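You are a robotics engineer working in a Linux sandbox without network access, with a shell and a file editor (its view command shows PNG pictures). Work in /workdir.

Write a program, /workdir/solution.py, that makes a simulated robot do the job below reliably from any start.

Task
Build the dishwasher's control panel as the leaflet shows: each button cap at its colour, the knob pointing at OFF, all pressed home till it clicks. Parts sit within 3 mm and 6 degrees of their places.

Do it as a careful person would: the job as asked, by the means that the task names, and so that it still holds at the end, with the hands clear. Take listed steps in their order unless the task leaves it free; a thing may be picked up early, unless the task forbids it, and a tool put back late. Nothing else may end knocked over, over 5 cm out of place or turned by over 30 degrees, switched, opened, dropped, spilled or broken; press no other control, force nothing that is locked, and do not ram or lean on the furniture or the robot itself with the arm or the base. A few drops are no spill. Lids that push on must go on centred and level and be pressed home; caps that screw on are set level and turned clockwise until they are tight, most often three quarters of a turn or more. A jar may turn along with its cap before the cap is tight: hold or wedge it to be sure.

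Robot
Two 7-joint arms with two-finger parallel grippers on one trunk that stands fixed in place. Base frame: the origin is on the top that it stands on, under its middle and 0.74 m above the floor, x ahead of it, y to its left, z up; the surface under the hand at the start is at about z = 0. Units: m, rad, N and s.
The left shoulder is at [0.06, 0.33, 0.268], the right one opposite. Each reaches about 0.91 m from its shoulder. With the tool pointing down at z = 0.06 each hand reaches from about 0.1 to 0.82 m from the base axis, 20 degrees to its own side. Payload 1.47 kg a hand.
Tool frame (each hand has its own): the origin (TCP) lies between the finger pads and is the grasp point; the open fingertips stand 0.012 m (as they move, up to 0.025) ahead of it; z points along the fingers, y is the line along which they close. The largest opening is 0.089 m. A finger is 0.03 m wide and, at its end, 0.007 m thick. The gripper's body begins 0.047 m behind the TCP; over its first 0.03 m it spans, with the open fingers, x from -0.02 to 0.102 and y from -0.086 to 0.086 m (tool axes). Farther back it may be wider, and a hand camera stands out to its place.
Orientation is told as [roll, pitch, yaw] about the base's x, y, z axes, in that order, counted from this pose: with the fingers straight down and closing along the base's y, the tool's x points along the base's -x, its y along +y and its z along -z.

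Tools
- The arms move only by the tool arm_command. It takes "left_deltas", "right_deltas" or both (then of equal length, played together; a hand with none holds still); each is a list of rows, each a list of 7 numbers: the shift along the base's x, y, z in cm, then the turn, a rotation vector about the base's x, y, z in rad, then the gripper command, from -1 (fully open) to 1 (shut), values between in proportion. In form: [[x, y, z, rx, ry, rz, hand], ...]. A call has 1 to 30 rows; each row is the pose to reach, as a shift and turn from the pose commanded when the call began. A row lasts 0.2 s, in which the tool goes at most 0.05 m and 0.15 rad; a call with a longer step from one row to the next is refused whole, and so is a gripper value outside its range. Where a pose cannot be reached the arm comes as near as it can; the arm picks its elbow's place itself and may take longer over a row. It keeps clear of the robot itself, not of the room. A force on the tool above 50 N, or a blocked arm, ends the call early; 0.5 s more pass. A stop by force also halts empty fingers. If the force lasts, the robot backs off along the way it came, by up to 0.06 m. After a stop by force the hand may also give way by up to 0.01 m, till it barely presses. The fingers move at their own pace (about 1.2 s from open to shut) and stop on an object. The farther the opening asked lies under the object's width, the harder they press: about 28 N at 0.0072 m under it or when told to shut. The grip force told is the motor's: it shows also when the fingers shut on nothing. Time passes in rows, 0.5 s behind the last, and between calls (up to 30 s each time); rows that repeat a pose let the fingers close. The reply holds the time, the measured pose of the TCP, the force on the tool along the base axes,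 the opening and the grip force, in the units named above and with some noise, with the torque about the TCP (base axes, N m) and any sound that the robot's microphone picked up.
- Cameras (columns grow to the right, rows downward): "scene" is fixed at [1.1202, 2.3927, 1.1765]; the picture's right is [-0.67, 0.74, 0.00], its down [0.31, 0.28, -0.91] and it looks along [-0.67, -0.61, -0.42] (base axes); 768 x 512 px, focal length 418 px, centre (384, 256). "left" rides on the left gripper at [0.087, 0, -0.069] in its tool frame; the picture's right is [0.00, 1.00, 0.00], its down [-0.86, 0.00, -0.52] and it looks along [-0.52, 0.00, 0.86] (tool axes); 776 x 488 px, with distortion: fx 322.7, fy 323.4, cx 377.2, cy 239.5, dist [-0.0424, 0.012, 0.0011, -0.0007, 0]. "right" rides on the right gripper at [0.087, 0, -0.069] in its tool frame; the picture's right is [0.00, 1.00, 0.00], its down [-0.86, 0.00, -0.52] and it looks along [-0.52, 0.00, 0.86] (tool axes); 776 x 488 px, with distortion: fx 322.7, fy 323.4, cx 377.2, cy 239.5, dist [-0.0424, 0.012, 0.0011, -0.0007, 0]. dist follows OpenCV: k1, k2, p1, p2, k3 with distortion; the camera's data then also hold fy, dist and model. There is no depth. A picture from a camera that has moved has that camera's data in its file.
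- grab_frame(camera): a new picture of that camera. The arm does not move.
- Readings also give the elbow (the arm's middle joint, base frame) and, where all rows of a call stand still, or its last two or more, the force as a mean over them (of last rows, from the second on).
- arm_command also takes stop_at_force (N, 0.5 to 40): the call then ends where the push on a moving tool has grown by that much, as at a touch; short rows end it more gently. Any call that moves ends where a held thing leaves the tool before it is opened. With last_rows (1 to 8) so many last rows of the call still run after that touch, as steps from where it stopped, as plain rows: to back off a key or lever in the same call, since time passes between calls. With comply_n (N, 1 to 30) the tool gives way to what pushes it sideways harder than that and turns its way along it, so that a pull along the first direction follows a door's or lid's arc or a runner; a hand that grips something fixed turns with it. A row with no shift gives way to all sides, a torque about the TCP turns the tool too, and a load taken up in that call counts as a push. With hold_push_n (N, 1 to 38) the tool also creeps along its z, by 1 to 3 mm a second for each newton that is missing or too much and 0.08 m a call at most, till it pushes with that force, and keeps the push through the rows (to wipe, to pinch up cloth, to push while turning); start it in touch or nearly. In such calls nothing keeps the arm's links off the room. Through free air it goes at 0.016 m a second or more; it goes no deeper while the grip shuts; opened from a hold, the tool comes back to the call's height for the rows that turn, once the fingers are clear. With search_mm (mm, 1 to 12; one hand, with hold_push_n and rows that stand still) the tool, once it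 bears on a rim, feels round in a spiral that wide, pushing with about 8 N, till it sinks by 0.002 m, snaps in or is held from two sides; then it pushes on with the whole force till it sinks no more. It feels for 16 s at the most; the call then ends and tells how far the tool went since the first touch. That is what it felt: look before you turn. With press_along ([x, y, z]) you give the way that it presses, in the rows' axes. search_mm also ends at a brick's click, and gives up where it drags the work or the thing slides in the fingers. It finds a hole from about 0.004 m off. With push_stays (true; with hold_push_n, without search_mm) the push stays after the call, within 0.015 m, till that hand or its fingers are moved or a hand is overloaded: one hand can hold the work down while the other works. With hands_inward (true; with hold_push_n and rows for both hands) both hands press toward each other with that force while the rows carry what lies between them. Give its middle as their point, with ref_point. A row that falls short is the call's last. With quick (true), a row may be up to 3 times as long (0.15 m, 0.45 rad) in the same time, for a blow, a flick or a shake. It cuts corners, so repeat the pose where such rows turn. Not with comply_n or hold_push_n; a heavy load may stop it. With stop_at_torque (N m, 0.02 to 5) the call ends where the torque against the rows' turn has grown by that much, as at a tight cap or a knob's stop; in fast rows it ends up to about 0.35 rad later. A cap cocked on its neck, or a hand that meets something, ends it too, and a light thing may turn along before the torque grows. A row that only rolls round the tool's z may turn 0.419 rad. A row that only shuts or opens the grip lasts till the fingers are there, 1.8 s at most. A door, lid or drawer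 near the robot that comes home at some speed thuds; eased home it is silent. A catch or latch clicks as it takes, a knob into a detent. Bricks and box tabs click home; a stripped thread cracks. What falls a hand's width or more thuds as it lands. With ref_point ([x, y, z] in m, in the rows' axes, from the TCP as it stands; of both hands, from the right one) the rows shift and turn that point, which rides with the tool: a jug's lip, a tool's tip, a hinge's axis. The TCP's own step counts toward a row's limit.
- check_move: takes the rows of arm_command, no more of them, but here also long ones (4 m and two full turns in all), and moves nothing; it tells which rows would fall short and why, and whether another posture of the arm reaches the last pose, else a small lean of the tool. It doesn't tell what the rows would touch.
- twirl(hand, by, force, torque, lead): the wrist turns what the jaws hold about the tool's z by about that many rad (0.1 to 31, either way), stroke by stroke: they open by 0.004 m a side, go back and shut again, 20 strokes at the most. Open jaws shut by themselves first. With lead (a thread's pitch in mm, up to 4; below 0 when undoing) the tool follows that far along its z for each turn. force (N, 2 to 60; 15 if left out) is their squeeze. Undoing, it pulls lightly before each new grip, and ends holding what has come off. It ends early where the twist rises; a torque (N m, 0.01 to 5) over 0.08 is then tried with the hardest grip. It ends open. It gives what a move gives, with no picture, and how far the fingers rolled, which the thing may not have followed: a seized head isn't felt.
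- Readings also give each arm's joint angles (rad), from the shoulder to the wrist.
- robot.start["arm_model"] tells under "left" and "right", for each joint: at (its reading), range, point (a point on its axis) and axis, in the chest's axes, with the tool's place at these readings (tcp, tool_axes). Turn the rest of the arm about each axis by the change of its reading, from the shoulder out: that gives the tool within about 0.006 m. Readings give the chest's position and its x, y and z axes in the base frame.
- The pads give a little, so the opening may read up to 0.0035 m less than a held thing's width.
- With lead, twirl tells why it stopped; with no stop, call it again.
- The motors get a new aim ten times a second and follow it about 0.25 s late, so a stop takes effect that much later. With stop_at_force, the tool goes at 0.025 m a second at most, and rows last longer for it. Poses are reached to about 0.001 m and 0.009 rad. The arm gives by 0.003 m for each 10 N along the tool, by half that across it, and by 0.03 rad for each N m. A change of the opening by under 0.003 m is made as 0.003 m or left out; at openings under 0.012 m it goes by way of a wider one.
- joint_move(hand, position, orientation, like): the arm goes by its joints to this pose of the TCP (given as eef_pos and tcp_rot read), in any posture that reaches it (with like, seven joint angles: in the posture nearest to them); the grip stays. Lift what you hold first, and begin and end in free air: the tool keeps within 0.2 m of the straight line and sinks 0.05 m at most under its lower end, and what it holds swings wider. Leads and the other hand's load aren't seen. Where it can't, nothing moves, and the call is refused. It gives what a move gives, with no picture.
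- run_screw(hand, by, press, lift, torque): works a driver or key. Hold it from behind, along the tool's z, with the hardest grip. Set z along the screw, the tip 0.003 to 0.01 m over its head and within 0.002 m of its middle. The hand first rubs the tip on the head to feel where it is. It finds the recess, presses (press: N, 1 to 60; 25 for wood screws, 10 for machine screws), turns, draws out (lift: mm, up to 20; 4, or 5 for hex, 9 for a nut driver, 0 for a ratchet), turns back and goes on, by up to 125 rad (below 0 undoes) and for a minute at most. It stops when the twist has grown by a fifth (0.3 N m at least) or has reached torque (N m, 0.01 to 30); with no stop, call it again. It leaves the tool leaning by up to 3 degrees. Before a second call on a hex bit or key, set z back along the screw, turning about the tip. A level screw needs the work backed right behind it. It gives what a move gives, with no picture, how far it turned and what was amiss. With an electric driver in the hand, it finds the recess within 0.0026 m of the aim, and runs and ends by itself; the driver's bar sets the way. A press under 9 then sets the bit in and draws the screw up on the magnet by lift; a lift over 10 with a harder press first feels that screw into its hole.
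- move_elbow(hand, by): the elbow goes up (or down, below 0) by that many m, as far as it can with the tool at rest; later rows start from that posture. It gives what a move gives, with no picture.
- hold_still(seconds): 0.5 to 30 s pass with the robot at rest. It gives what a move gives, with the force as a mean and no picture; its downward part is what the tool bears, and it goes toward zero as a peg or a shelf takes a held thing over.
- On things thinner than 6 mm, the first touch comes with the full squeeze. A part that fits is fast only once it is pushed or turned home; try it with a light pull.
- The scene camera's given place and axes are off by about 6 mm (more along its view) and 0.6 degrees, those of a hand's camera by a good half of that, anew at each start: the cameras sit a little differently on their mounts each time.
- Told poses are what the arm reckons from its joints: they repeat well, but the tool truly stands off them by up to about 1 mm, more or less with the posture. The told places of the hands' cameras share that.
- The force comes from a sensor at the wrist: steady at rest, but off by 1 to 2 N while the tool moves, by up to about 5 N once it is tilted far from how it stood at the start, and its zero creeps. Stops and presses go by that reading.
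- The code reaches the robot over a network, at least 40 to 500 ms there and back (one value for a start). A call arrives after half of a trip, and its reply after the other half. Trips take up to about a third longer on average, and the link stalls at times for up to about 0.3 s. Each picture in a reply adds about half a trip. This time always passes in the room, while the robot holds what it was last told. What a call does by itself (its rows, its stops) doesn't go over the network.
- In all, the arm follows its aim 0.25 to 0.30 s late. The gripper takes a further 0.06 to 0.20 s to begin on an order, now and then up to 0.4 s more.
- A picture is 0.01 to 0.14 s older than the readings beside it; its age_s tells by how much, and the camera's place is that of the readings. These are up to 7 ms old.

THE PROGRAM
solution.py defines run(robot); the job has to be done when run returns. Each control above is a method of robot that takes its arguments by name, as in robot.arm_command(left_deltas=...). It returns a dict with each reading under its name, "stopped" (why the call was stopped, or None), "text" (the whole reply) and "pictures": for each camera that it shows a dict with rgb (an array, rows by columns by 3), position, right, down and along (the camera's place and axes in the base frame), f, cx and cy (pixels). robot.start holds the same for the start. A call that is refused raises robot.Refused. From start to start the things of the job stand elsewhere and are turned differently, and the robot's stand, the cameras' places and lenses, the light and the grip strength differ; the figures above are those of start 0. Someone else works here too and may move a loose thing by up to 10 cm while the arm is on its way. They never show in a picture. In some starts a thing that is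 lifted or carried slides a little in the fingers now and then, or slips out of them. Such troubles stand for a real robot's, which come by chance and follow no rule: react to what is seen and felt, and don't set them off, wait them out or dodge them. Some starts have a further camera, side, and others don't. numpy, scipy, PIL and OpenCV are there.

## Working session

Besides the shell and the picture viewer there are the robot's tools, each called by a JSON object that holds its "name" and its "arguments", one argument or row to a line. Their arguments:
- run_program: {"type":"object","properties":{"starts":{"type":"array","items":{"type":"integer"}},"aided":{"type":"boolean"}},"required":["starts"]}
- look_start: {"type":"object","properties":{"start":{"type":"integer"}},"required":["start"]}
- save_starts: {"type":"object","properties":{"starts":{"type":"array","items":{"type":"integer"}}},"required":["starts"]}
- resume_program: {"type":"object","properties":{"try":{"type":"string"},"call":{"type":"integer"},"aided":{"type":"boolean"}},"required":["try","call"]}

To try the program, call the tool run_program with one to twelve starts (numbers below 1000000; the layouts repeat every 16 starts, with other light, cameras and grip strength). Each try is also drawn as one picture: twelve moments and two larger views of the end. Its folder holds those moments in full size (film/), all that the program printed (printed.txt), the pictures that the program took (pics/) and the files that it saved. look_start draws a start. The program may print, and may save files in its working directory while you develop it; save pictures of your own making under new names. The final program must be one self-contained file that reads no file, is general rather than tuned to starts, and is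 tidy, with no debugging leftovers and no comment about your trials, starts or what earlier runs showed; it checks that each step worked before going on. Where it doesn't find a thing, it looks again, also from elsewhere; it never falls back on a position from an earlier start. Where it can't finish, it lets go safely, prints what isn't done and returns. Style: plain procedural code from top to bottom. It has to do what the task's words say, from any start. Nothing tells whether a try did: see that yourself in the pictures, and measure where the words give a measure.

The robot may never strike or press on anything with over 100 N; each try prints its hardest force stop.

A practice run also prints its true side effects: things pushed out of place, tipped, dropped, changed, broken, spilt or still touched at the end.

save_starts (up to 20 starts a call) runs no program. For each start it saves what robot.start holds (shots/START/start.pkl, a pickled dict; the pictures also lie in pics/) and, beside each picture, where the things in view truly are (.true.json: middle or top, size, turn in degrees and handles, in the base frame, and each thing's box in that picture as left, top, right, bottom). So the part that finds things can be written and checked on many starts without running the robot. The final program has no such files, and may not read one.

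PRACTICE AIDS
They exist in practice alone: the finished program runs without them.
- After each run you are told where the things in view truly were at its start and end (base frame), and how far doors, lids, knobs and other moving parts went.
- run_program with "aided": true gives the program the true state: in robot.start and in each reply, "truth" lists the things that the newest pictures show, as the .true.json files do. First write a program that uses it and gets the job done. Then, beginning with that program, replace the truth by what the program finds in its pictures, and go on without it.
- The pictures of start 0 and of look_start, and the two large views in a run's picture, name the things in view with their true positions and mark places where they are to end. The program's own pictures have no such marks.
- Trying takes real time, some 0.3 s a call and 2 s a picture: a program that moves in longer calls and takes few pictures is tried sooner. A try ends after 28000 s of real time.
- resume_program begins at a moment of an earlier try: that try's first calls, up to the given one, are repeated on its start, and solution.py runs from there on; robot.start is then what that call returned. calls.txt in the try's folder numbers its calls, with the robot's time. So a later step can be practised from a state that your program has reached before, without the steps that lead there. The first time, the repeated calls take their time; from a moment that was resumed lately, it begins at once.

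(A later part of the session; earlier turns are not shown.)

```bash
cd /workdir && ls && cmp main.py main_v9.py && wc -l main.py solution.py && sed -n 1,330p main.py
```

```text
build.sh
buildx.sh
cal.pkl
crop.py
dv.py
ed.py
edit1.py
edit2.py
edit3.py
ex.pkl
exp10.py
exp11.py
exp12.py
exp13.py
exp6.py
exp8.py
exp9.py
fake.py
fin.py
fit1.py
geo.py
hook.py
kin.py
lib0.py
looked.py
m1.npy
main.py
main_v1.py
main_v2.py
main_v3.py
main_v4.py
main_v5.py
main_v6.py
main_v7.py
main_v8.py
main_v9.py
models.py
mont.py
pics
runs
shots
slides.py
solution.py
start0
summ.py
t1.py
t10.py
t11.py
t12.py
t13.py
t14.py
t15.py
t16.py
t17.py
t18.py
t19.py
t2.py
t20.py
t21.py
t22.py
t23.py
t24.pkl
t24.py
t25.py
t26.py
t27.py
t28.py
t29.py
t3.py
t30.py
t31.py
t32.py
t33.py
t34.py
t35.py
t36.py
t37.pkl
t37.py
t38.py
t4.py
t5.py
t6.py
t7.py
t8.py
t9.py
ta.py
tl.py
tr.py
vis.py
z.png
  1197 main.py
  1284 solution.py
  2481 total
"""Builds the dishwasher's control panel with the left hand and its camera.

Parts are found by colour and shape, and measured by fitting their outlines to the picture.
Each one is gripped, lowered into its place by touch, let go and pressed home with the fingertips.
A part that has moved is looked for again, and one that has fallen over is tipped back onto its foot.
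A pose is (x, y, z of the foot, yaw, pitch and, where it matters, roll) in the base frame; the tables are in mm.
"""
import cv2
import numpy as np
from scipy.optimize import least_squares
from scipy.spatial.transform import Rotation

MM = 0.001
UP = np.array([0.0, 0.0, 1.0])
SHOULDER = np.array([0.06, 0.33])
CAMERA_PLACE = np.array([0.087, 0.0, -0.069])
CAMERA_AXES = np.array([[0, 1, 0], [-0.8559, 0, -0.5171], [-0.5171, 0, 0.8559]])
SHEET_WIDTH = 0.41
FULL_OPENING = 0.089
FINGERTIP = 0.025
CARRY_HEIGHT = 0.078
HOVER = 0.024
MAX_LEAN = 0.46
TIPPING_LEAN = 1.05
MAX_MISSES = 10
LOOKOUTS = [(0.47, 0.2), (0.24, 0.2), (0.7, 0.2), (0.8, 0.33), (0.8, 0.05), (0.5, 0.03), (0.28, 0.05), (0.5, 0.38)]
NUDGES = [(0, 0), (0, 0), (2, 0), (-2, 0), (0, 2), (0, -2)]

ARM = {}      # commanded pose and opening, width of what is gripped, last reply, whether a click was heard
SCENE = {}    # camera mount error, white balance, height of the sheet, loose parts, kinds of part that have fallen
WORK = {}     # pose of the case, what covers it, the solids built so far, pictures since it was last touched


# ---------------------------------------------------------------- the parts

def solid(x, y, size, low, high, bevel=0.0):
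    """Corners of an upright box (size is length and width) or cylinder (size is the diameter)."""
    if np.ndim(size):
        unit = np.array([[1, 1], [-1, 1], [-1, -1], [1, -1]])
    else:
        angle = np.arange(32) * np.pi / 16
        unit = np.c_[np.cos(angle), np.sin(angle)]
    half = np.array(size) / 2
    rings = [(half, low), (half, high - bevel), (half - bevel, high)]
    return MM * np.vstack([np.c_[unit * h + (x, y), np.full(len(unit), z)] for h, z in rings])


def block(size, height, foot=2.0, bevel=0.0):
    """Outline and top face of a plain part, from the height at which its foot shows."""
    return [solid(0, 0, size, foot, height, bevel), solid(0, 0, np.array(size) - 2 * bevel, height, height)]


def on_side(corners, length, level):
    """An upright solid laid down, with its top toward +x and its axis at this level."""
    return corners[:, ::-1] * (1, 1, -1) + MM * np.array([-length / 2, 0, level])


BUTTONS = (-44, -71, -98)
DIAL = -132
CASE = [solid(0, 0, (344, 84), 2.5, 35.5)]
WALLS = [solid(x, y, size, 0, 36) for x, y, size in
         ((0, -41, (344, 2)), (0, 41, (344, 2)), (-171, 0, (2, 84)), (171, 0, (2, 84)))]
BOARD = ([solid(0, 0, (316, 59.7), 0.2, 1.8), solid(18, 0, (24, 26), 2, 20, 1), solid(DIAL - 0.4, 0, 23.2, 2, 10.8),
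          solid(-14, 0, (19, 38.6), 2, 6.5), solid(54.2, 0, 23, 4, 5.8), solid(54.2, 0, 18.1, 5.8, 5.8),
          solid(-148, -20, 7.5, 1.6, 1.6), solid(148, 0, 7.5, 1.6, 1.6)]
         + [solid(x, 0, (23.3, 27.4), 1.8, 4.8) for x in (86.4, 119.4)]
         + [solid(x, 0, 17.4, 2, 11) for x in BUTTONS])
FRONT = ([solid(0, 0, (345, 84.6), 5.5, 9), solid(39.5, 0, (71.5, 15.4), 9, 25, 2), solid(DIAL, 0, 18, 9, 9)]
         + [solid(x, 0, 14, 9, 9) for x in BUTTONS]
         + [solid(x, -20, (17.6, 7.5), 9, 9) for x in BUTTONS]
         + [solid(-14, y, 7, 9, 9) for y in (-11, 0, 11)])
POINTER = [solid(0, -10.3, (3.7, 14.5), 18.5, 18.5)]

# size, height: of the main body.  grip: where along it, how wide, and fingertips' height over its foot.
# seat: height of its foot when it rests in its place, and the leeway of that.  top: of what is pressed, over its foot.
PARTS = {
    "case": dict(model=CASE, colour="grey", size=(344, 84), height=36),
    "circuit board": dict(model=BOARD, colour="green", size=(316, 60), height=2, badge=("yellow", 18, 20),
                          grip=(18, 26, 5), seat=(12, 2.5), top=20, clicks=False),
    "front": dict(model=FRONT, colour="white", size=(344, 84), height=9, badge=("teal", 55, 25),
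                  grip=(22, 16, 11), seat=(32.4, 1.8), top=25, clicks=True),
    "relay": dict(model=block((15.8, 19.8), 18), colour="blue", size=(16, 20), height=18,
                  grip=(0, 20, 6), seat=(15.3, 1.7), top=18, clicks=True),
    "light guide": dict(model=block((12, 31.8), 20.5), colour="orange", size=(12, 32), height=20,
                        grip=(0, 32, 8), seat=(14, 2.5), top=28, clicks=False),
    "buzzer": dict(model=block(15.4, 16) + [solid(0, 0, 3.4, 16, 16)], colour="black", size=16, height=16,
                   grip=(0, 16, 6), seat=(15.3, 1.7), top=16, clicks=True),
    "stem": dict(model=block(12, 33, 13, 1.2), colour="plain", shade=(0.98, 9), size=12, height=33,
                 grip=(0, 12, 15), seat=(14, 2.5), top=33, clicks=False),
    "dial shaft": dict(model=block(15.7, 36, 1.5, 1.3), colour="plain", shade=(0.55, 1.02), size=16, height=36,
                       grip=(0, 16, 18), seat=(14, 2.5), top=36, clicks=False),
    "knob": dict(model=block(35.3, 18, 1, 1), colour="black", size=36, height=18,
                 grip=(0, 36, 4), seat=(41.5, 2.5), top=18, clicks=True),
    **{colour + " cap": dict(model=block(19.1, 12, 0, 0.8), colour=colour, size=20, height=12,
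                             grip=(0, 19.6, 2.5), seat=(41.5, 2.5), top=12, clicks=True)
       for colour in ("red", "yellow", "green")},
}
LONG = ("case", "circuit board", "front")
SMALL = [name for name in PARTS if name not in LONG]
ONE_WAY_ROUND = ("circuit board", "front", "knob", "light guide lying")

# The other stances in which a part can come to rest, and the ring in which each stem stands.
for name in [name for name in SMALL if not np.ndim(PARTS[name]["size"])]:
    width, length = PARTS[name]["grip"][1], PARTS[name]["height"]
    PARTS[name]["bare"] = [solid(0, 0, width - 0.4, 1, length, 1)]
    PARTS[name + " lying"] = dict(model=[on_side(solid(0, 0, width - 0.4, 0, length, 1), length, width / 2)],
                                  colour=PARTS[name]["colour"], shade=PARTS[name].get("shade"), size=(length, width),
                                  height=width, grip=(0, width, max(2, width / 2 - 8)), top=width / 2 + 6)
PARTS["relay lying"] = dict(model=block((17.8, 19.8), 16, 0.7), colour="blue", size=(18, 20), height=16,
                            grip=(0, 20, 4), top=16)
PARTS["relay on end"] = dict(model=block((17.8, 15.8), 20, 0.7), colour="blue", size=(18, 16), height=20,
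                             grip=(0, 16, 6), top=20)
PARTS["light guide lying"] = dict(colour="orange", size=(28, 32), height=12, grip=(0, 32, 2), top=12,
                                  model=[corners - (0.0037, 0, 0) for corners in block((20.5, 31.8), 12)]
                                  + [on_side(solid(0, y, 5, 20.5, 28, 1.5), 28, 6) for y in (-11, 0, 11)])
STANCES = {name: [stance for stance in PARTS if stance.startswith(name)] for name in SMALL}
PARTS.update({name + " upside down": PARTS[name] for name in SMALL}, ring=dict(size=21, height=13))

# Range of hue in degrees, and least saturation.
HUES = {"red": (-20, 15, 0.3), "orange": (17, 36, 0.5), "yellow": (38, 62, 0.42), "green": (105, 160, 0.17),
        "teal": (162, 195, 0.25), "blue": (200, 240, 0.3)}


# ---------------------------------------------------------------- geometry

def rotation(yaw, pitch=0.0, roll=0.0):
    return Rotation.from_euler("xyz", [roll, pitch, yaw]).as_matrix()


def tool_turn(yaw, lean):
    """The tool's axes with the camera on the far side and the fingers leaning outward by lean."""
    return rotation(yaw, -lean) @ np.diag([1.0, -1.0, -1.0])


def placed(points, pose):
    return np.asarray(points) @ rotation(*pose[3:]).T + pose[:3]


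def yaw_of(turn):
    return np.arctan2(turn[1, 0], turn[0, 0])


def wrap(angle, period=2 * np.pi):
    return (angle + period / 2) % period - period / 2


def angle_between(turn, other):
    return Rotation.from_matrix(turn @ other.T).magnitude()


def lean_for(point):
    """The lean at which the arm reaches a point on the sheet."""
    distance = np.linalg.norm(point[:2] - SHOULDER)
    return np.interp(distance, [0.1, 0.13, 0.152, 0.204, 0.256, 0.66, 0.7, 0.755, 0.8, 0.83, 0.86, 0.89],
                     [-0.55, -0.42, -0.3, -0.12, 0, 0, 0.15, 0.3, 0.42, 0.55, 0.7, 0.95])


def bearing_of(point):
    return np.arctan2(point[1] - SHOULDER[1], point[0] - SHOULDER[0])


def facing(point):
    """The yaw at which leaning helps the arm to reach a point."""
    bearing = bearing_of(point)
    return np.clip(bearing - np.clip(bearing, -0.25, 0.25), -0.6, 0.6) if abs(lean_for(point)) > 0.05 else 0.0


def gap_to(points, name, pose):
    """Level distance of each point from a part."""
    local = (points - pose[:2]) @ rotation(pose[3])[:2, :2]
    half = MM * np.array(PARTS[name]["size"]) / 2
    if half.ndim:
        return np.linalg.norm(np.maximum(np.abs(local) - half, 0), axis=1)
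    return np.linalg.norm(local, axis=1) - half


def is_raised(pose):
    return pose[2] > SCENE["sheet"] + 0.005


def room_at(points):
    """The level distance of each point from the nearest thing that stands higher than it."""
    local = (points - WORK["pose"][:3]) @ rotation(WORK["pose"][3])
    things = [(gap_to(points[:, :2], name, pose), MM * PARTS[name]["height"]) for name, pose in SCENE["loose"]]
    for corners in WORK["solids"]:
        low, high = corners.min(0), corners.max(0)
        things.append((np.linalg.norm((local - np.clip(local, low, high))[:, :2], axis=1), high[2]))
    return np.min([np.where(local[:, 2] < top, gap, 1.0) for gap, top in things], axis=0)


def is_in_bounds(pose):
    """Whether a place is in reach and over the sheet, along whose two sides the long parts were found."""
    board, front = SCENE["homes"].values()
    across = rotation(board[3])[:, 1] @ (pose[:3] - (board[:3] + front[:3]) / 2)
    return abs(across) < SHEET_WIDTH / 2 and np.linalg.norm(pose[:2] - SHOULDER) < 0.9


def is_free(pose):
    """Whether a part that is being looked for could be at this place, on the sheet or on the work."""
    point = pose[None, :2]
    on_work = gap_to(point, "case", WORK["pose"])[0] < 0.003
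    if is_raised(pose):
        return on_work and room_at(pose[None, :3] + 0.01 * UP)[0] > 0.002
    return not on_work and all(gap_to(point, name, at)[0] > 0.003 for name, at in SCENE["loose"] if name != "ring")


# ---------------------------------------------------------------- pictures

def take_view(robot):
    """A picture of the left camera, whose place is reckoned from the reading of the tool."""
    reply = note(robot.grab_frame(camera="left"))
    picture = reply["pictures"]["left"]
    u, _, vt = np.linalg.svd(np.array([picture["right"], picture["down"], picture["along"]]).T)
    log = cv2.GaussianBlur(np.log(picture["rgb"].astype(np.float32) + 40), (0, 0), 0.7)
    view = dict(picture, axes=u @ vt, tool=u @ vt @ CAMERA_AXES, tcp=tool_place(),
                tone=log @ np.float32([[0.2, 0.2, 0.2], [1, -1, 0], [0.5, 0.5, -1]]).T)
    view["free"] = clear_of_fingers(view, ARM["reply"]["left_opening"])
    return view


def camera(view, mount=None):
    mount = SCENE["mount"] if mount is None else mount
    eye = view["tcp"] + view["tool"] @ CAMERA_PLACE + view["axes"] @ mount[:3]
    return eye, view["axes"] @ Rotation.from_rotvec(mount[3:]).as_matrix()


def project(view, points, mount=None):
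    eye, axes = camera(view, mount)
    local = (points - eye) @ axes
    depth = np.maximum(local[..., 2], 1e-3)
    x, y = local[..., 0] / depth, local[..., 1] / depth
    k1, k2, p1, p2 = view["dist"][:4]
    r2 = np.minimum(x * x + y * y, 4)
    scale = 1 + k1 * r2 + k2 * r2 * r2
    return np.stack([view["f"] * (x * scale + 2 * p1 * x * y + p2 * (r2 + 2 * x * x)) + view["cx"],
                     view["fy"] * (y * scale + p1 * (r2 + 2 * y * y) + 2 * p2 * x * y) + view["cy"]], -1)


def lookup(image, pixels):
    """The image's values at these pixels; zero outside it."""
    grid = np.clip(pixels, -1e4, 1e4).astype(np.float32).reshape(-1, pixels.shape[-2], 2)
    return cv2.remap(image, grid, None, cv2.INTER_LINEAR).reshape(pixels.shape[:-1] + image.shape[2:])


def clear_of_fingers(view, opening):
    mask = np.zeros(view["rgb"].shape[:2], np.uint8)
    mask[5:-5, 5:-5] = 1
    tip = np.interp(opening, [0.04, 0.067, FULL_OPENING], [FINGERTIP, 0.02, 0.012])
    for side in (-1, 1):
        pad = np.array([(0.015, 0, 0), (-0.015, 0, 0), (-0.015, 0, -0.055)]) + (0, side * opening / 2, tip)
        inner = project(view, pad @ view["tool"].T + view["tcp"])
        outer = inner[0] + np.array([(280, 260), (135, 112), (92, 85), (58, 38), (24, -2)]) * (side, 1)
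        cv2.fillPoly(mask, [np.vstack([inner, (inner[2, 0], outer[0, 1]), outer]).astype(np.int32)], 0)
    return cv2.erode(mask, np.ones((5, 5), np.uint8)).astype(np.float32)


def white_of(view):
    """The colour cast, from the palest part of a picture."""
    pixels = view["rgb"].reshape(-1, 3).astype(np.float32)
    palest = pixels[(pixels.min(1) >= np.percentile(pixels.min(1), 88)) & (pixels.max(1) < 250)]
    return np.median(palest / palest.mean(1, keepdims=True), 0) if len(palest) else np.ones(3, np.float32)


def colours(view):
    """A mask for each colour, and under "shade" the brightness as a share of the wooden sheet's."""
    if "colours" not in view:
        rgb = cv2.GaussianBlur(view["rgb"].astype(np.float32), (0, 0), 0.8) / SCENE["white"] + 1
        hue, saturation, value = cv2.split(cv2.cvtColor(rgb, cv2.COLOR_RGB2HSV))
        hue = (hue + 60) % 360 - 60
        warmth = (rgb[..., 0] - rgb[..., 2]) / value
        masks = {name: (hue > low) & (hue < high) & (saturation > least) for name, (low, high, least) in HUES.items()}
        masks["wood"] = (hue > 15) & (hue < 58) & (warmth > 0.1) & (saturation < 0.45)
        wood = value[masks["wood"] & (view["free"] > 0)]
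        shade = value / np.median(wood if len(wood) > 5000 else value)
        masks["plain"] = (warmth < 0.1) & (saturation < 0.28)
        masks["white"] = masks["plain"] & (shade > 0.85)
        masks["grey"] = masks["plain"] & (shade <= 0.85)
        masks["black"] = (shade < 0.5) & (saturation < 0.35) & ((warmth < 0.1) | (shade < 0.27))
        view["colours"] = {name: mask * view["free"] for name, mask in masks.items()}
        view["colours"]["shade"] = shade
    return view["colours"]


def colour_share(view, colour, pose, x, y, z, radius):
    """How much of a level patch on a part has this colour; None where it is out of sight."""
    patch = MM * np.array([(x + i * radius, y + j * radius, z) for i in (-1, 0, 1) for j in (-1, 0, 1)])
    pixels = project(view, placed(patch, pose))
    seen = lookup(view["free"], pixels) > 0.99
    return lookup(colours(view)[colour], pixels)[seen].mean() if seen.sum() > 2 else None


def has_its_shade(views, name, pose, leeway=1.0):
    """The stems, the dial shaft and the case are told apart by how pale their tops are."""
    low, high = PARTS[name].get("shade") or (-np.inf, np.inf)
    shades = [colour_share(view, "shade", pose, 0, 0, PARTS[name]["height"], 2) for view in views]
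    return low / leeway < np.mean([shade for shade in shades if shade is not None] or [0]) < high * leeway


# ---------------------------------------------------------------- fitting outlines

def outline(view, model, pose):
    """Points on the outlines of a model's solids and the way these run there, in the model's frame."""
    eye = camera(view)[0]
    points, ways = [], []
    for corners in model:
        rays = placed(corners, pose) - eye
        hull = cv2.convexHull((rays[:, :2] / -rays[:, 2:]).astype(np.float32), returnPoints=False)
        ring = corners[hull[:, 0]]
        sides = np.roll(ring, -1, 0) - ring
        lengths = np.linalg.norm(sides, axis=1)
        ends = np.cumsum(lengths)
        count = int(np.clip(ends[-1] / 0.002, 12, 140))
        at = (np.arange(count) + 0.5) * ends[-1] / count
        i = np.searchsorted(ends, at)
        ways.append(sides[i] / lengths[i, None])
        points.append(ring[i] + ways[-1] * (at - ends[i] + lengths[i])[:, None])
    return np.vstack(points), np.vstack(ways)


def match_edges(view, model, pose, reach):
    """Looks up to reach pixels across the outline for edges.

    Gives the model's points that have one, the edges' pixels and normals, and how many points were in sight.
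    """
    points, ways = outline(view, model, pose)
    pixels = project(view, placed(points, pose))
    seen = lookup(view["free"], pixels) > 0.99
    points, ways, pixels = points[seen], ways[seen], pixels[seen]
    if not len(points):
        return points, pixels, pixels, 0
```

```bash
cd /workdir && sed -n 330,760p main.py
```

```text
        return points, pixels, pixels, 0
    along = project(view, placed(points + 1e-4 * ways, pose)) - pixels
    along /= np.linalg.norm(along, axis=1, keepdims=True) + 1e-12
    normal = np.c_[-along[:, 1], along[:, 0]]
    steps = np.arange(-reach - 1.5, reach + 1.51, 0.5)
    rays = pixels[:, None] + normal[:, None] * steps[:, None]
    profile = sum(lookup(view["tone"], rays + k * along[:, None]) for k in (-1.2, 0, 1.2)) / 3
    slope = np.linalg.norm(profile[:, 4:] - profile[:, :-4], axis=2) * (lookup(view["free"], rays[:, 2:-2]) > 0.5)
    best = (slope[:, 1:-1] / (1 + 0.5 * (steps[3:-3] / reach) ** 2)).argmax(1) + 1
    before, peak, after = (slope[np.arange(len(best)), best + k] for k in (-1, 0, 1))
    shift = steps[best + 2] + 0.25 * np.clip((before - after) / np.minimum(before - 2 * peak + after, -1e-6), -2, 2)
    good = (peak > 0.03) & (np.minimum(before, after) > 0) & (peak >= 0.98 * np.maximum(before, after))
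    return points[good], (pixels + normal * shift[:, None])[good], normal[good], len(points)


def misfit(view, edges, pose, mount=None):
    points, found, normal, _ = edges
    return ((project(view, placed(points, pose), mount) - found) * normal).sum(1)


def fit(views, model, pose, slack, reach=8):
    """Moves a pose, each number by about its slack at most, till the model's outline lies on edges.

    Gives the pose and the share of the outline in sight that does.
    """
    pose, slack, change = np.array(pose, float), np.array(slack, float), np.zeros(len(slack))
    for within in (reach, reach / 2, 2.5, 1.5):
        within = max(round(2 * within) / 2, 1.5)
        edges = [match_edges(view, model, pose + change * slack, within) for view in views]

        def residual(c):
            return np.concatenate([misfit(v, e, pose + c * slack) for v, e in zip(views, edges)] + [c])

        result = least_squares(residual, change, loss="cauchy", f_scale=within / 3, max_nfev=12)
        change = result.x
    return pose + change * slack, (np.abs(result.fun[:-len(slack)]) < 1).sum() / max(sum(e[3] for e in edges), 20)


def pointer_yaw(view, pose):
    """The yaw of the knob, taken as 0 where its white line points along -y."""
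    yaws = np.radians(np.arange(-180, 180, 3))
    spokes = MM * np.array([[(side, -r, 18) for r in range(5, 15)] for side in (0, -4, 4)])
    pixels = project(view, np.array([spokes @ rotation(yaw).T for yaw in yaws]) + pose[:3])
    tones = lookup(view["tone"][..., 0].copy(), pixels)
    rough = yaws[np.percentile(tones[:, 0] - tones[:, 1:].max(1), 30, axis=1).argmax()]
    unmasked = dict(view, free=np.ones_like(view["free"]))
    return fit([unmasked], POINTER, (*pose[:3], rough, 0), (0.003, 0.003, 0, 0.3, 0), 4)[0][3]


def measure(view, name, pose, rise=0.0, reach=8):
    """Fits a part that is about at this pose. Gives the pose and how well it fits: 0 if it isn't that part."""
    part = PARTS[name]
    is_box = np.ndim(part["size"]) > 0
    pose, share = fit([view], part["model"], pose, (0.005, 0.005, rise, 0.08 * is_box, 0, 0)[:len(pose)], reach)
    if name == "knob":
        pose[3] = pointer_yaw(view, pose)
    colour, x, z = part.get("badge", (part["colour"], 0, part["height"]))
    coloured = colour_share(view, colour, pose, x, 0, z, min(np.min(part["size"]) / 4, 5))
    despite_glare = name == "case" or (name not in LONG and share > 0.4)
    return pose, share if despite_glare or (coloured or 0) > 0.3 else 0.0


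# ---------------------------------------------------------------- finding things

def stencils(size, yaw, step):
    """Weights that average over a part's footprint, and over a band round it."""
    half = MM * np.array(size) / 2
    count = int((np.linalg.norm(half) + 5 * step) / step)
    grid = np.stack(np.meshgrid(*[np.arange(-count, count + 1) * step] * 2), -1) @ rotation(yaw)[:2, :2]
    outside = (np.abs(grid) - half).max(-1) if half.ndim else np.linalg.norm(grid, axis=-1) - half
    masks = outside < -0.3 * step, (outside > 0.7 * step) & (outside < 4 * step)
    return [(mask / mask.sum()).astype(np.float32) for mask in masks]


def candidates(view, name, z):
    """Rough poses at which a picture shows a patch of a part's colour and shape."""
    part, masks = PARTS[name], colours(view)
    step, span, yaws = (0.004, 0.44, 45) if name in LONG else (0.0015, 0.3, 8 if np.ndim(part["size"]) else 1)
    eye, axes = camera(view)
    middle = eye + axes[:, 2] * (z - eye[2]) / axes[2, 2]
    x, y = np.meshgrid(*[middle[k] + np.arange(-span, span, step) for k in (0, 1)])
    levels = [project(view, np.stack([x, y, np.full_like(x, z + h * MM * part["height"])], -1)) for h in (0.45, 1)]
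    own, wood, seen = (sum(lookup(mask, level) for level in levels) / 2
                       for mask in (masks[part["colour"]], masks["wood"], view["free"]))
    score, best_yaw = np.zeros(x.shape), np.zeros(x.shape)
    for yaw in np.arange(yaws) * np.pi / yaws - np.pi / 2 * (yaws > 1):
        inside, band = stencils(part["size"], yaw, step)
        own_in, seen_in, own_by, seen_by, wood_by = (
            cv2.filter2D(image, -1, weights, borderType=cv2.BORDER_CONSTANT)
            for image, weights in ((own, inside), (seen, inside), (own, band), (seen, band), (wood, band)))
        value = own_in / np.maximum(seen_in, 0.9) - own_by / np.maximum(seen_by, 0.3)
        if z < SCENE["sheet"] + 0.005:
            value *= wood_by > 0.25 * np.maximum(seen_by, 0.3)
        best_yaw[value > score] = yaw
        score = np.maximum(score, value)
    poses = []
    while score.max() > 0.3 and len(poses) < (2 if name in LONG else 8):
        peak = np.unravel_index(score.argmax(), score.shape)
        poses.append(np.array([x[peak], y[peak], z, best_yaw[peak], 0]))
        score[gap_to(np.c_[x.ravel(), y.ravel()], name, poses[-1]).reshape(x.shape) < 0.01] = 0
    return poses


def spot(view, name, z=None, rise=0.0):
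    """All parts of one kind that stand upright in a picture, best first: how well each fits, and its pose."""
    found = []
    for rough in candidates(view, name, SCENE["sheet"] if z is None else z):
        ways = (0, np.pi) if "badge" in PARTS[name] else (0,)
        pose, share = max((measure(view, name, rough + (0, 0, 0, way, 0), rise, 8 if name in LONG else 4)
                           for way in ways), key=lambda result: result[1])
        if share > (0.3 if name in LONG else 0.45) and has_its_shade([view], name, pose):
            found.append((share, pose))
    return sorted(found, key=lambda result: -result[0])


def look_from(robot, eye, yaw, lean):
    turn = tool_turn(yaw, lean)
    rise_to_carry_height(robot)
    move(robot, eye - turn @ CAMERA_PLACE, turn)
    return take_view(robot)


def look_at(robot, x, y):
    """A picture from high above, with this place on the sheet near its middle."""
    marks = [0.13, 0.24, 0.47, 0.7, 0.95]
    eye = (np.interp(x, marks, [0.34, 0.36, 0.5, 0.7, 0.8]), np.clip(y, 0, 0.45), np.interp(x, [0.5, 0.9], [0.36, 0.3]))
    return look_from(robot, np.array(eye), 0, np.interp(x, marks, [0.1, 0.2, 0.45, 0.55, 0.7]))


def lookouts(near):
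    """Where to look: first where the part was last, then elsewhere."""
    return ([] if near is None else [near[:2]]) + LOOKOUTS


def find_long(robot, name, near=None, z=None, rise=0.0):
    """Looks for the case, the circuit board or the front. Gives its pose or None."""
    set_opening(robot, FULL_OPENING)
    for x, y in lookouts(near):
        found = spot(look_at(robot, x, y), name, z, rise)
        if found:
            return found[0][1]
    return None


def blob_middle(view, colour, point):
    """The middle of the patch of this colour that is largest, and near where this point shows."""
    _, _, stats, middles = cv2.connectedComponentsWithStats(colours(view)[colour].astype(np.uint8))
    merit = stats[1:, cv2.CC_STAT_AREA] / (np.linalg.norm(middles[1:] - project(view, point), axis=1) + 60)
    return middles[1 + merit.argmax()] if len(merit) else project(view, point)


def find_askew(robot, name, near):
    """Measures a long part that has fallen and may lie tilted: first its handle, then its outline. Its pose or None."""
    colour, _, top = PARTS[name]["badge"]
    handle = PARTS[name]["model"][1].mean(0) * (1, 1, 0) + MM * (top - 9) * UP
    guess = placed(handle, near)
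    set_opening(robot, FULL_OPENING)
    views = [look_from(robot, np.array([guess[0], guess[1] + 0.12 * side, 0.26]), 1.4 * side, 0) for side in (-1, 1)]
    pixels = [blob_middle(view, colour, guess) for view in views]
    point = least_squares(lambda p: np.ravel([project(view, p) for view in views]) - np.ravel(pixels), guess).x
    if np.linalg.norm(point - guess) > 0.12:
        return None
    starts = [(near[3] + yaw, 0, roll) for yaw in np.arange(-3, 4) * 0.07 for roll in np.arange(-2, 3) * 0.25]
    slack = (0.004, 0.004, 0.004, 0.05, 0.06, 0.15)
    pose, share = max((fit(views, PARTS[name]["model"], (*(point - rotation(*turn) @ handle), *turn), slack, 10)
                       for turn in starts), key=lambda result: result[1])
    return pose if share > 0.3 else None


def best_stance(views, name, rough):
    """How well a small part fits at about this place, in the stance that fits best; that stance; and its pose."""
    results, rise = [], 0.002 * (is_raised(rough) and len(views) > 1)
    for stance in STANCES[name]:
        part = PARTS[stance]
        is_box = np.ndim(part["size"]) > 0
        model = part["model"] if is_box else part["bare"]
        patches = [at for at in candidates(views[0], stance, rough[2]) if np.linalg.norm(at[:2] - rough[:2]) < 0.015]
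        turns = np.arange(12 if stance in ONE_WAY_ROUND else 6) * np.pi / 6 if is_box else [0]
        for start in [rough] + [(*patch[:3], yaw, 0) for patch in patches[:1] for yaw in turns]:
            pose = fit(views, model, start, (0.005, 0.005, rise, 0.2 * is_box, 0))[0]
            shares = [fit([view], model, pose, (0.002, 0.002, 0, 0.03 * is_box, 0), 4)[1] for view in views]
            results.append((np.mean(shares), stance, pose))
    return max(results, key=lambda result: result[0])


def stands_on_its_top(views, name, pose):
    """The buzzer and the knob have a pale mark on top, and a cap is hollow below."""
    part, angles = PARTS[name], np.arange(48) * np.pi / 24
    radii = part["size"] * np.r_[np.linspace(0, 0.33, 8), 0.41]
    face = pose[:3] + MM * np.array([[(r * np.cos(a), r * np.sin(a), part["height"]) for a in angles] for r in radii])
    tones = [lookup(view["tone"][..., 0].copy(), project(view, face)) for view in views]
    contrast = np.array([tone[:-1] - np.median(tone[-1]) for tone in tones]).reshape(len(views), -1)
    if part["colour"] == "black":
        return contrast.max(1).mean() < 0.18
    return name.endswith("cap") and contrast.min(1).mean() < -0.27


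def examine(robot, name, rough):
    """Looks closely, from two sides, at what lies here. Gives its stance and pose, or None if it isn't this part."""
    views = []
    for roll in (-0.6, 0.6):
        turn = tool_turn(facing(rough), lean_for(rough)) @ rotation(roll)
        move(robot, rough[:3] - 0.078 * turn[:, 2] / abs(turn[2, 2]), turn)
        views.append(take_view(robot))
    share, stance, pose = best_stance(views, name, rough)
    # The dark sockets and corners inside the case are easily taken for a black part.
    least = {"black": 0.58 if is_raised(pose) else 0.39, "plain": 0.39}.get(PARTS[name]["colour"], 0.31)
    if share < least or not has_its_shade(views, stance, pose, 1.1):
        return None
    if not np.ndim(PARTS[stance]["size"]) and stands_on_its_top(views, name, pose):
        stance += " upside down"
    if stance == "knob":
        pose[3] = pointer_yaw(views[0], pose)
    for i, (kind, at) in enumerate(SCENE["loose"]):
        if kind in SMALL and np.linalg.norm(at[:2] - pose[:2]) < 0.05:
            seen, share = measure(views[0], kind, at)
            SCENE["loose"][i] = (kind, seen if share > 0.45 else at)
    return stance, pose


def find_small(robot, name, near):
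    """Looks for a small part in any stance; if it has fallen, also on the work. Gives its stance and pose, or None."""
    levels, examined = [SCENE["sheet"]], []
    if name in SCENE["fallen"]:
        levels.append(SCENE["sheet"] + cover_height() + MM * PARTS[WORK["cover"]]["height"])
    set_opening(robot, FULL_OPENING)
    for x, y in lookouts(near):
        view = look_at(robot, x, y)
        roughs = [pose for z in levels for stance in STANCES[name] for pose in candidates(view, stance, z)
                  if is_in_bounds(pose) and is_free(pose)]
        for rough in sorted(roughs, key=lambda pose: np.linalg.norm(pose[:2] - (x, y))):
            if all(np.linalg.norm(rough[:3] - other[:3]) > 0.012 for other in examined):
                share, _, pose = best_stance([view], name, rough)
                if share > 0.4:
                    examined.append(rough)
                    found = examine(robot, name, pose)
                    if found:
                        return found
    return None


def calibrate(views, poses):
    """Fits the camera's mount, the sheet's height and the long parts' poses to pictures from several sides."""
    def unpack(x):
        return [np.array([a, b, x[6], yaw, 0]) for a, b, yaw in x[7:].reshape(-1, 3)]

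    x = np.r_[SCENE["mount"], SCENE["sheet"], np.ravel([pose[[0, 1, 3]] for pose in poses])]
    for reach in (18, 12, 8, 5, 3, 2, 1.5):
        edges = [(view, k, match_edges(view, PARTS[name]["model"][:1 if reach > 5 else None], pose, reach))
                 for view in views for k, (name, pose) in enumerate(zip(LONG, unpack(x)))]

        def residual(x):
            poses = unpack(x)
            return np.concatenate([misfit(v, e, poses[k], x[:6]) for v, k, e in edges] + [x[:6] / 0.01])

        result = least_squares(residual, x, loss="cauchy", f_scale=reach / 3, x_scale=1e-3, max_nfev=10)
        x = result.x
        SCENE.update(mount=x[:6], sheet=x[6])
    return unpack(x), (np.abs(result.fun) < 1).sum() / max(sum(e[3] for _, _, e in edges), 1)


def label_side(views, pose):
    """Above 0 where the case's yellow label is on the +y wall of this pose, below 0 where it is on the other."""
    votes = 0
    for view in views:
        side = (rotation(pose[3]).T @ (camera(view)[0] - pose[:3]))[1]
        if abs(side) > 0.08:
            shares = [colour_share(view, "yellow", pose, x, 42 * np.sign(side), z, 0)
                      for x in range(-22, 23, 4) for z in (16, 20, 24)]
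            if None not in shares:
                votes += np.sign(side) * (np.mean(shares) - 0.15)
    return votes


def marked_caps(views, front):
    """The cap for each button, read from the marks on the front."""
    def share(colour, x):
        return sum(colour_share(view, colour, front, x, -20, 9, 2) or 0 for view in views)

    return [(max(("red", "yellow", "green"), key=lambda colour: share(colour, x)) + " cap", x) for x in BUTTONS]


def list_small_parts(views, wanted):
    """Notes where the wanted small parts stand, going by the sightings that fit best."""
    sightings = [(share, name, pose) for name in SMALL for view in views for share, pose in spot(view, name)]
    for _, name, pose in sorted(sightings, key=lambda sighting: -sighting[0]):
        if name in wanted and is_free(pose):
            wanted.remove(name)
            SCENE["loose"] += [(name, pose)] + [("ring", pose)] * (name == "stem")


def survey(robot):
    """Finds all parts and calibrates the camera. Gives the steps of the leaflet, or None."""
    overviews = [look_at(robot, x, y) for x, y in LOOKOUTS[:3]]
    SCENE["white"] = white_of(overviews[0])
    poses = []
    for name in LONG:
        found = spot(overviews[0], name, rise=0.01)
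        poses.append(found[0][1] if found else find_long(robot, name, rise=0.01))
        if poses[-1] is None:
            print("Can't find the %s." % name)
            return None
    SCENE["sheet"] = np.median([pose[2] for pose in poses])
    middle = np.array([*poses[0][:2], 0.23])
    views = [look_from(robot, middle + offset, yaw, lean) for offset, yaw, lean in
             (((0.02, 0, 0.01), 0, 0.45), ((0, -0.145, 0), -1.4, 0), ((0.09, 0, 0), 0, 0), ((0, 0.145, 0), 1.4, 0))]
    (case, board, front), share = calibrate(views + overviews[::2], poses)
    caps = marked_caps(views, front)
    if share < 0.3 or len({name for name, _ in caps}) < len(caps):
        print("The pictures of the case, the circuit board and the front don't agree.")
        return None
    case[3] = wrap(case[3] + np.pi * (label_side(views, case) < 0))
    WORK.update(pose=case, cover="case", solids=list(WALLS), views=views)
    SCENE["homes"] = {"circuit board": board, "front": front}
    SCENE["loose"] = list(SCENE["homes"].items())
    steps = ([("circuit board", 0), ("relay", 119.4), ("relay", 86.5), ("light guide", -14), ("buzzer", 54.2)]
             + [("stem", x) for x in BUTTONS] + [("dial shaft", DIAL), ("front", 0)] + caps + [("knob", DIAL)])
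    list_small_parts(overviews, [name for name, _ in steps])
    return steps


# ---------------------------------------------------------------- keeping track of the case

def cover_height():
    return MM * PARTS[WORK["cover"]].get("seat", (0,))[0]


def work_model():
    raised = [corners + cover_height() * UP for corners in PARTS[WORK["cover"]]["model"]]
    return CASE + raised[1:] if WORK["cover"] == "circuit board" else raised


def track_work(view):
    """Brings the case's pose up to date with a new picture; False if it doesn't show the case there."""
    slack = (0.003, 0.003, 0, 0.02, 0)
    pose, share = fit([view], work_model(), WORK["pose"], slack)
    if share < 0.25:
        return False
    if np.linalg.norm(pose[:2] - WORK["pose"][:2]) > 0.003:
        WORK.update(pose=pose, views=[])
    WORK["views"].append(view)
    WORK["pose"] = fit(WORK["views"], work_model(), pose, slack, 3)[0]
    return True


def locate_work(robot):
    """With an empty hand: measures the case from above both ends, and searches for it if it has gone."""
    for _ in range(2):
        ends = [placed([x, 0, 0.07], WORK["pose"]) for x in (-0.07, 0.08)]
        yaw = wrap(WORK["pose"][3], np.pi)
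        if all([track_work(look_from(robot, end + rotation(yaw) @ (0.05, 0, 0.13), yaw, 0.1)) for end in ends]):
            return True
        found = find_long(robot, WORK["cover"], WORK["pose"], SCENE["sheet"] + cover_height())
        if found is None:
            return False
        yaw = WORK["pose"][3] + wrap(found[3] - WORK["pose"][3], np.pi)
        WORK.update(pose=np.array([*found[:2], SCENE["sheet"], yaw, 0]), views=[])
    return False


def place_on_work(name, x, nudge=(0, 0)):
    """The pose of a part in its place."""
    foot = placed(MM * np.array([x + nudge[0], nudge[1], PARTS[name]["seat"][0]]), WORK["pose"])
    return np.array([*foot, WORK["pose"][3] if name in ONE_WAY_ROUND else wrap(WORK["pose"][3], np.pi), 0])


# ---------------------------------------------------------------- moving the arm

def note(reply):
    if "left_eef_pos" in reply:
        ARM["reply"] = reply
    if any(word in str(reply.get("heard", "")) for word in ("snap", "click")):
        ARM["clicked"] = True
    return reply


def tool_place(hand="left"):
    return np.array(ARM["reply"][hand + "_eef_pos"])


def tool_axes(hand="left"):
    return Rotation.from_euler("xyz", ARM["reply"][hand + "_tcp_rot"]).as_matrix() @ np.diag([-1.0, 1.0, -1.0])


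def straight_rows(shift, turn_from, turn_to, opening, step):
    twist = Rotation.from_matrix(turn_to @ turn_from.T).as_rotvec()
    count = int(np.clip(np.ceil(max(np.linalg.norm(shift) / step, np.linalg.norm(twist) / 0.13)), 1, 30))
    grip = float(np.clip(1 - 2 * opening / FULL_OPENING, -1, 1))
    return [(np.r_[100 * shift, twist] * i / count).tolist() + [grip] for i in range(1, count + 1)]


def move(robot, place, turn=None, step=0.04, **options):
    """Moves the left tool in a straight line; False if it was stopped or fell short."""
    turn = ARM["turn"] if turn is None else turn
    rows = straight_rows(place - ARM["place"], ARM["turn"], turn, ARM["opening"], step)
    stopped = note(robot.arm_command(left_deltas=rows, **options))["stopped"]
    twist = angle_between(tool_axes(), turn)
    if stopped or np.linalg.norm(tool_place() - place) > 0.007 or twist > 0.06:
        ARM.update(place=tool_place(), turn=turn if twist < 0.02 else tool_axes())
        return False
    ARM.update(place=np.array(place), turn=turn)
    return True


def settle(robot, place, turn=None, step=0.04):
    """Moves to a pose and corrects what the readings then show to be left over."""
    turn = ARM["turn"] if turn is None else turn
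    move(robot, place, turn, step)
    for _ in range(4):
        error, twisted = place - tool_place(), angle_between(tool_axes(), turn) > 0.008
        if np.linalg.norm(error[:2]) < 0.00045 and abs(error[2]) < 0.0015 and not twisted:
            break
        ARM["place"] = place - error * (1 if np.linalg.norm(error) > 0.001 else 0.7)
        if twisted:
            ARM["turn"] = tool_axes()
        move(robot, place, turn)
    return np.linalg.norm(place - tool_place()) < 0.003


def set_opening(robot, opening):
    if opening != ARM["opening"]:
        ARM["opening"] = opening
        move(robot, ARM["place"])


def tip_drop(turn):
    """How far the lowest corner of the fingertips lies below the TCP."""
    return FINGERTIP * abs(turn[2, 2]) + 0.015 * abs(turn[2, 0])


def at_carry_height(place, turn):
```

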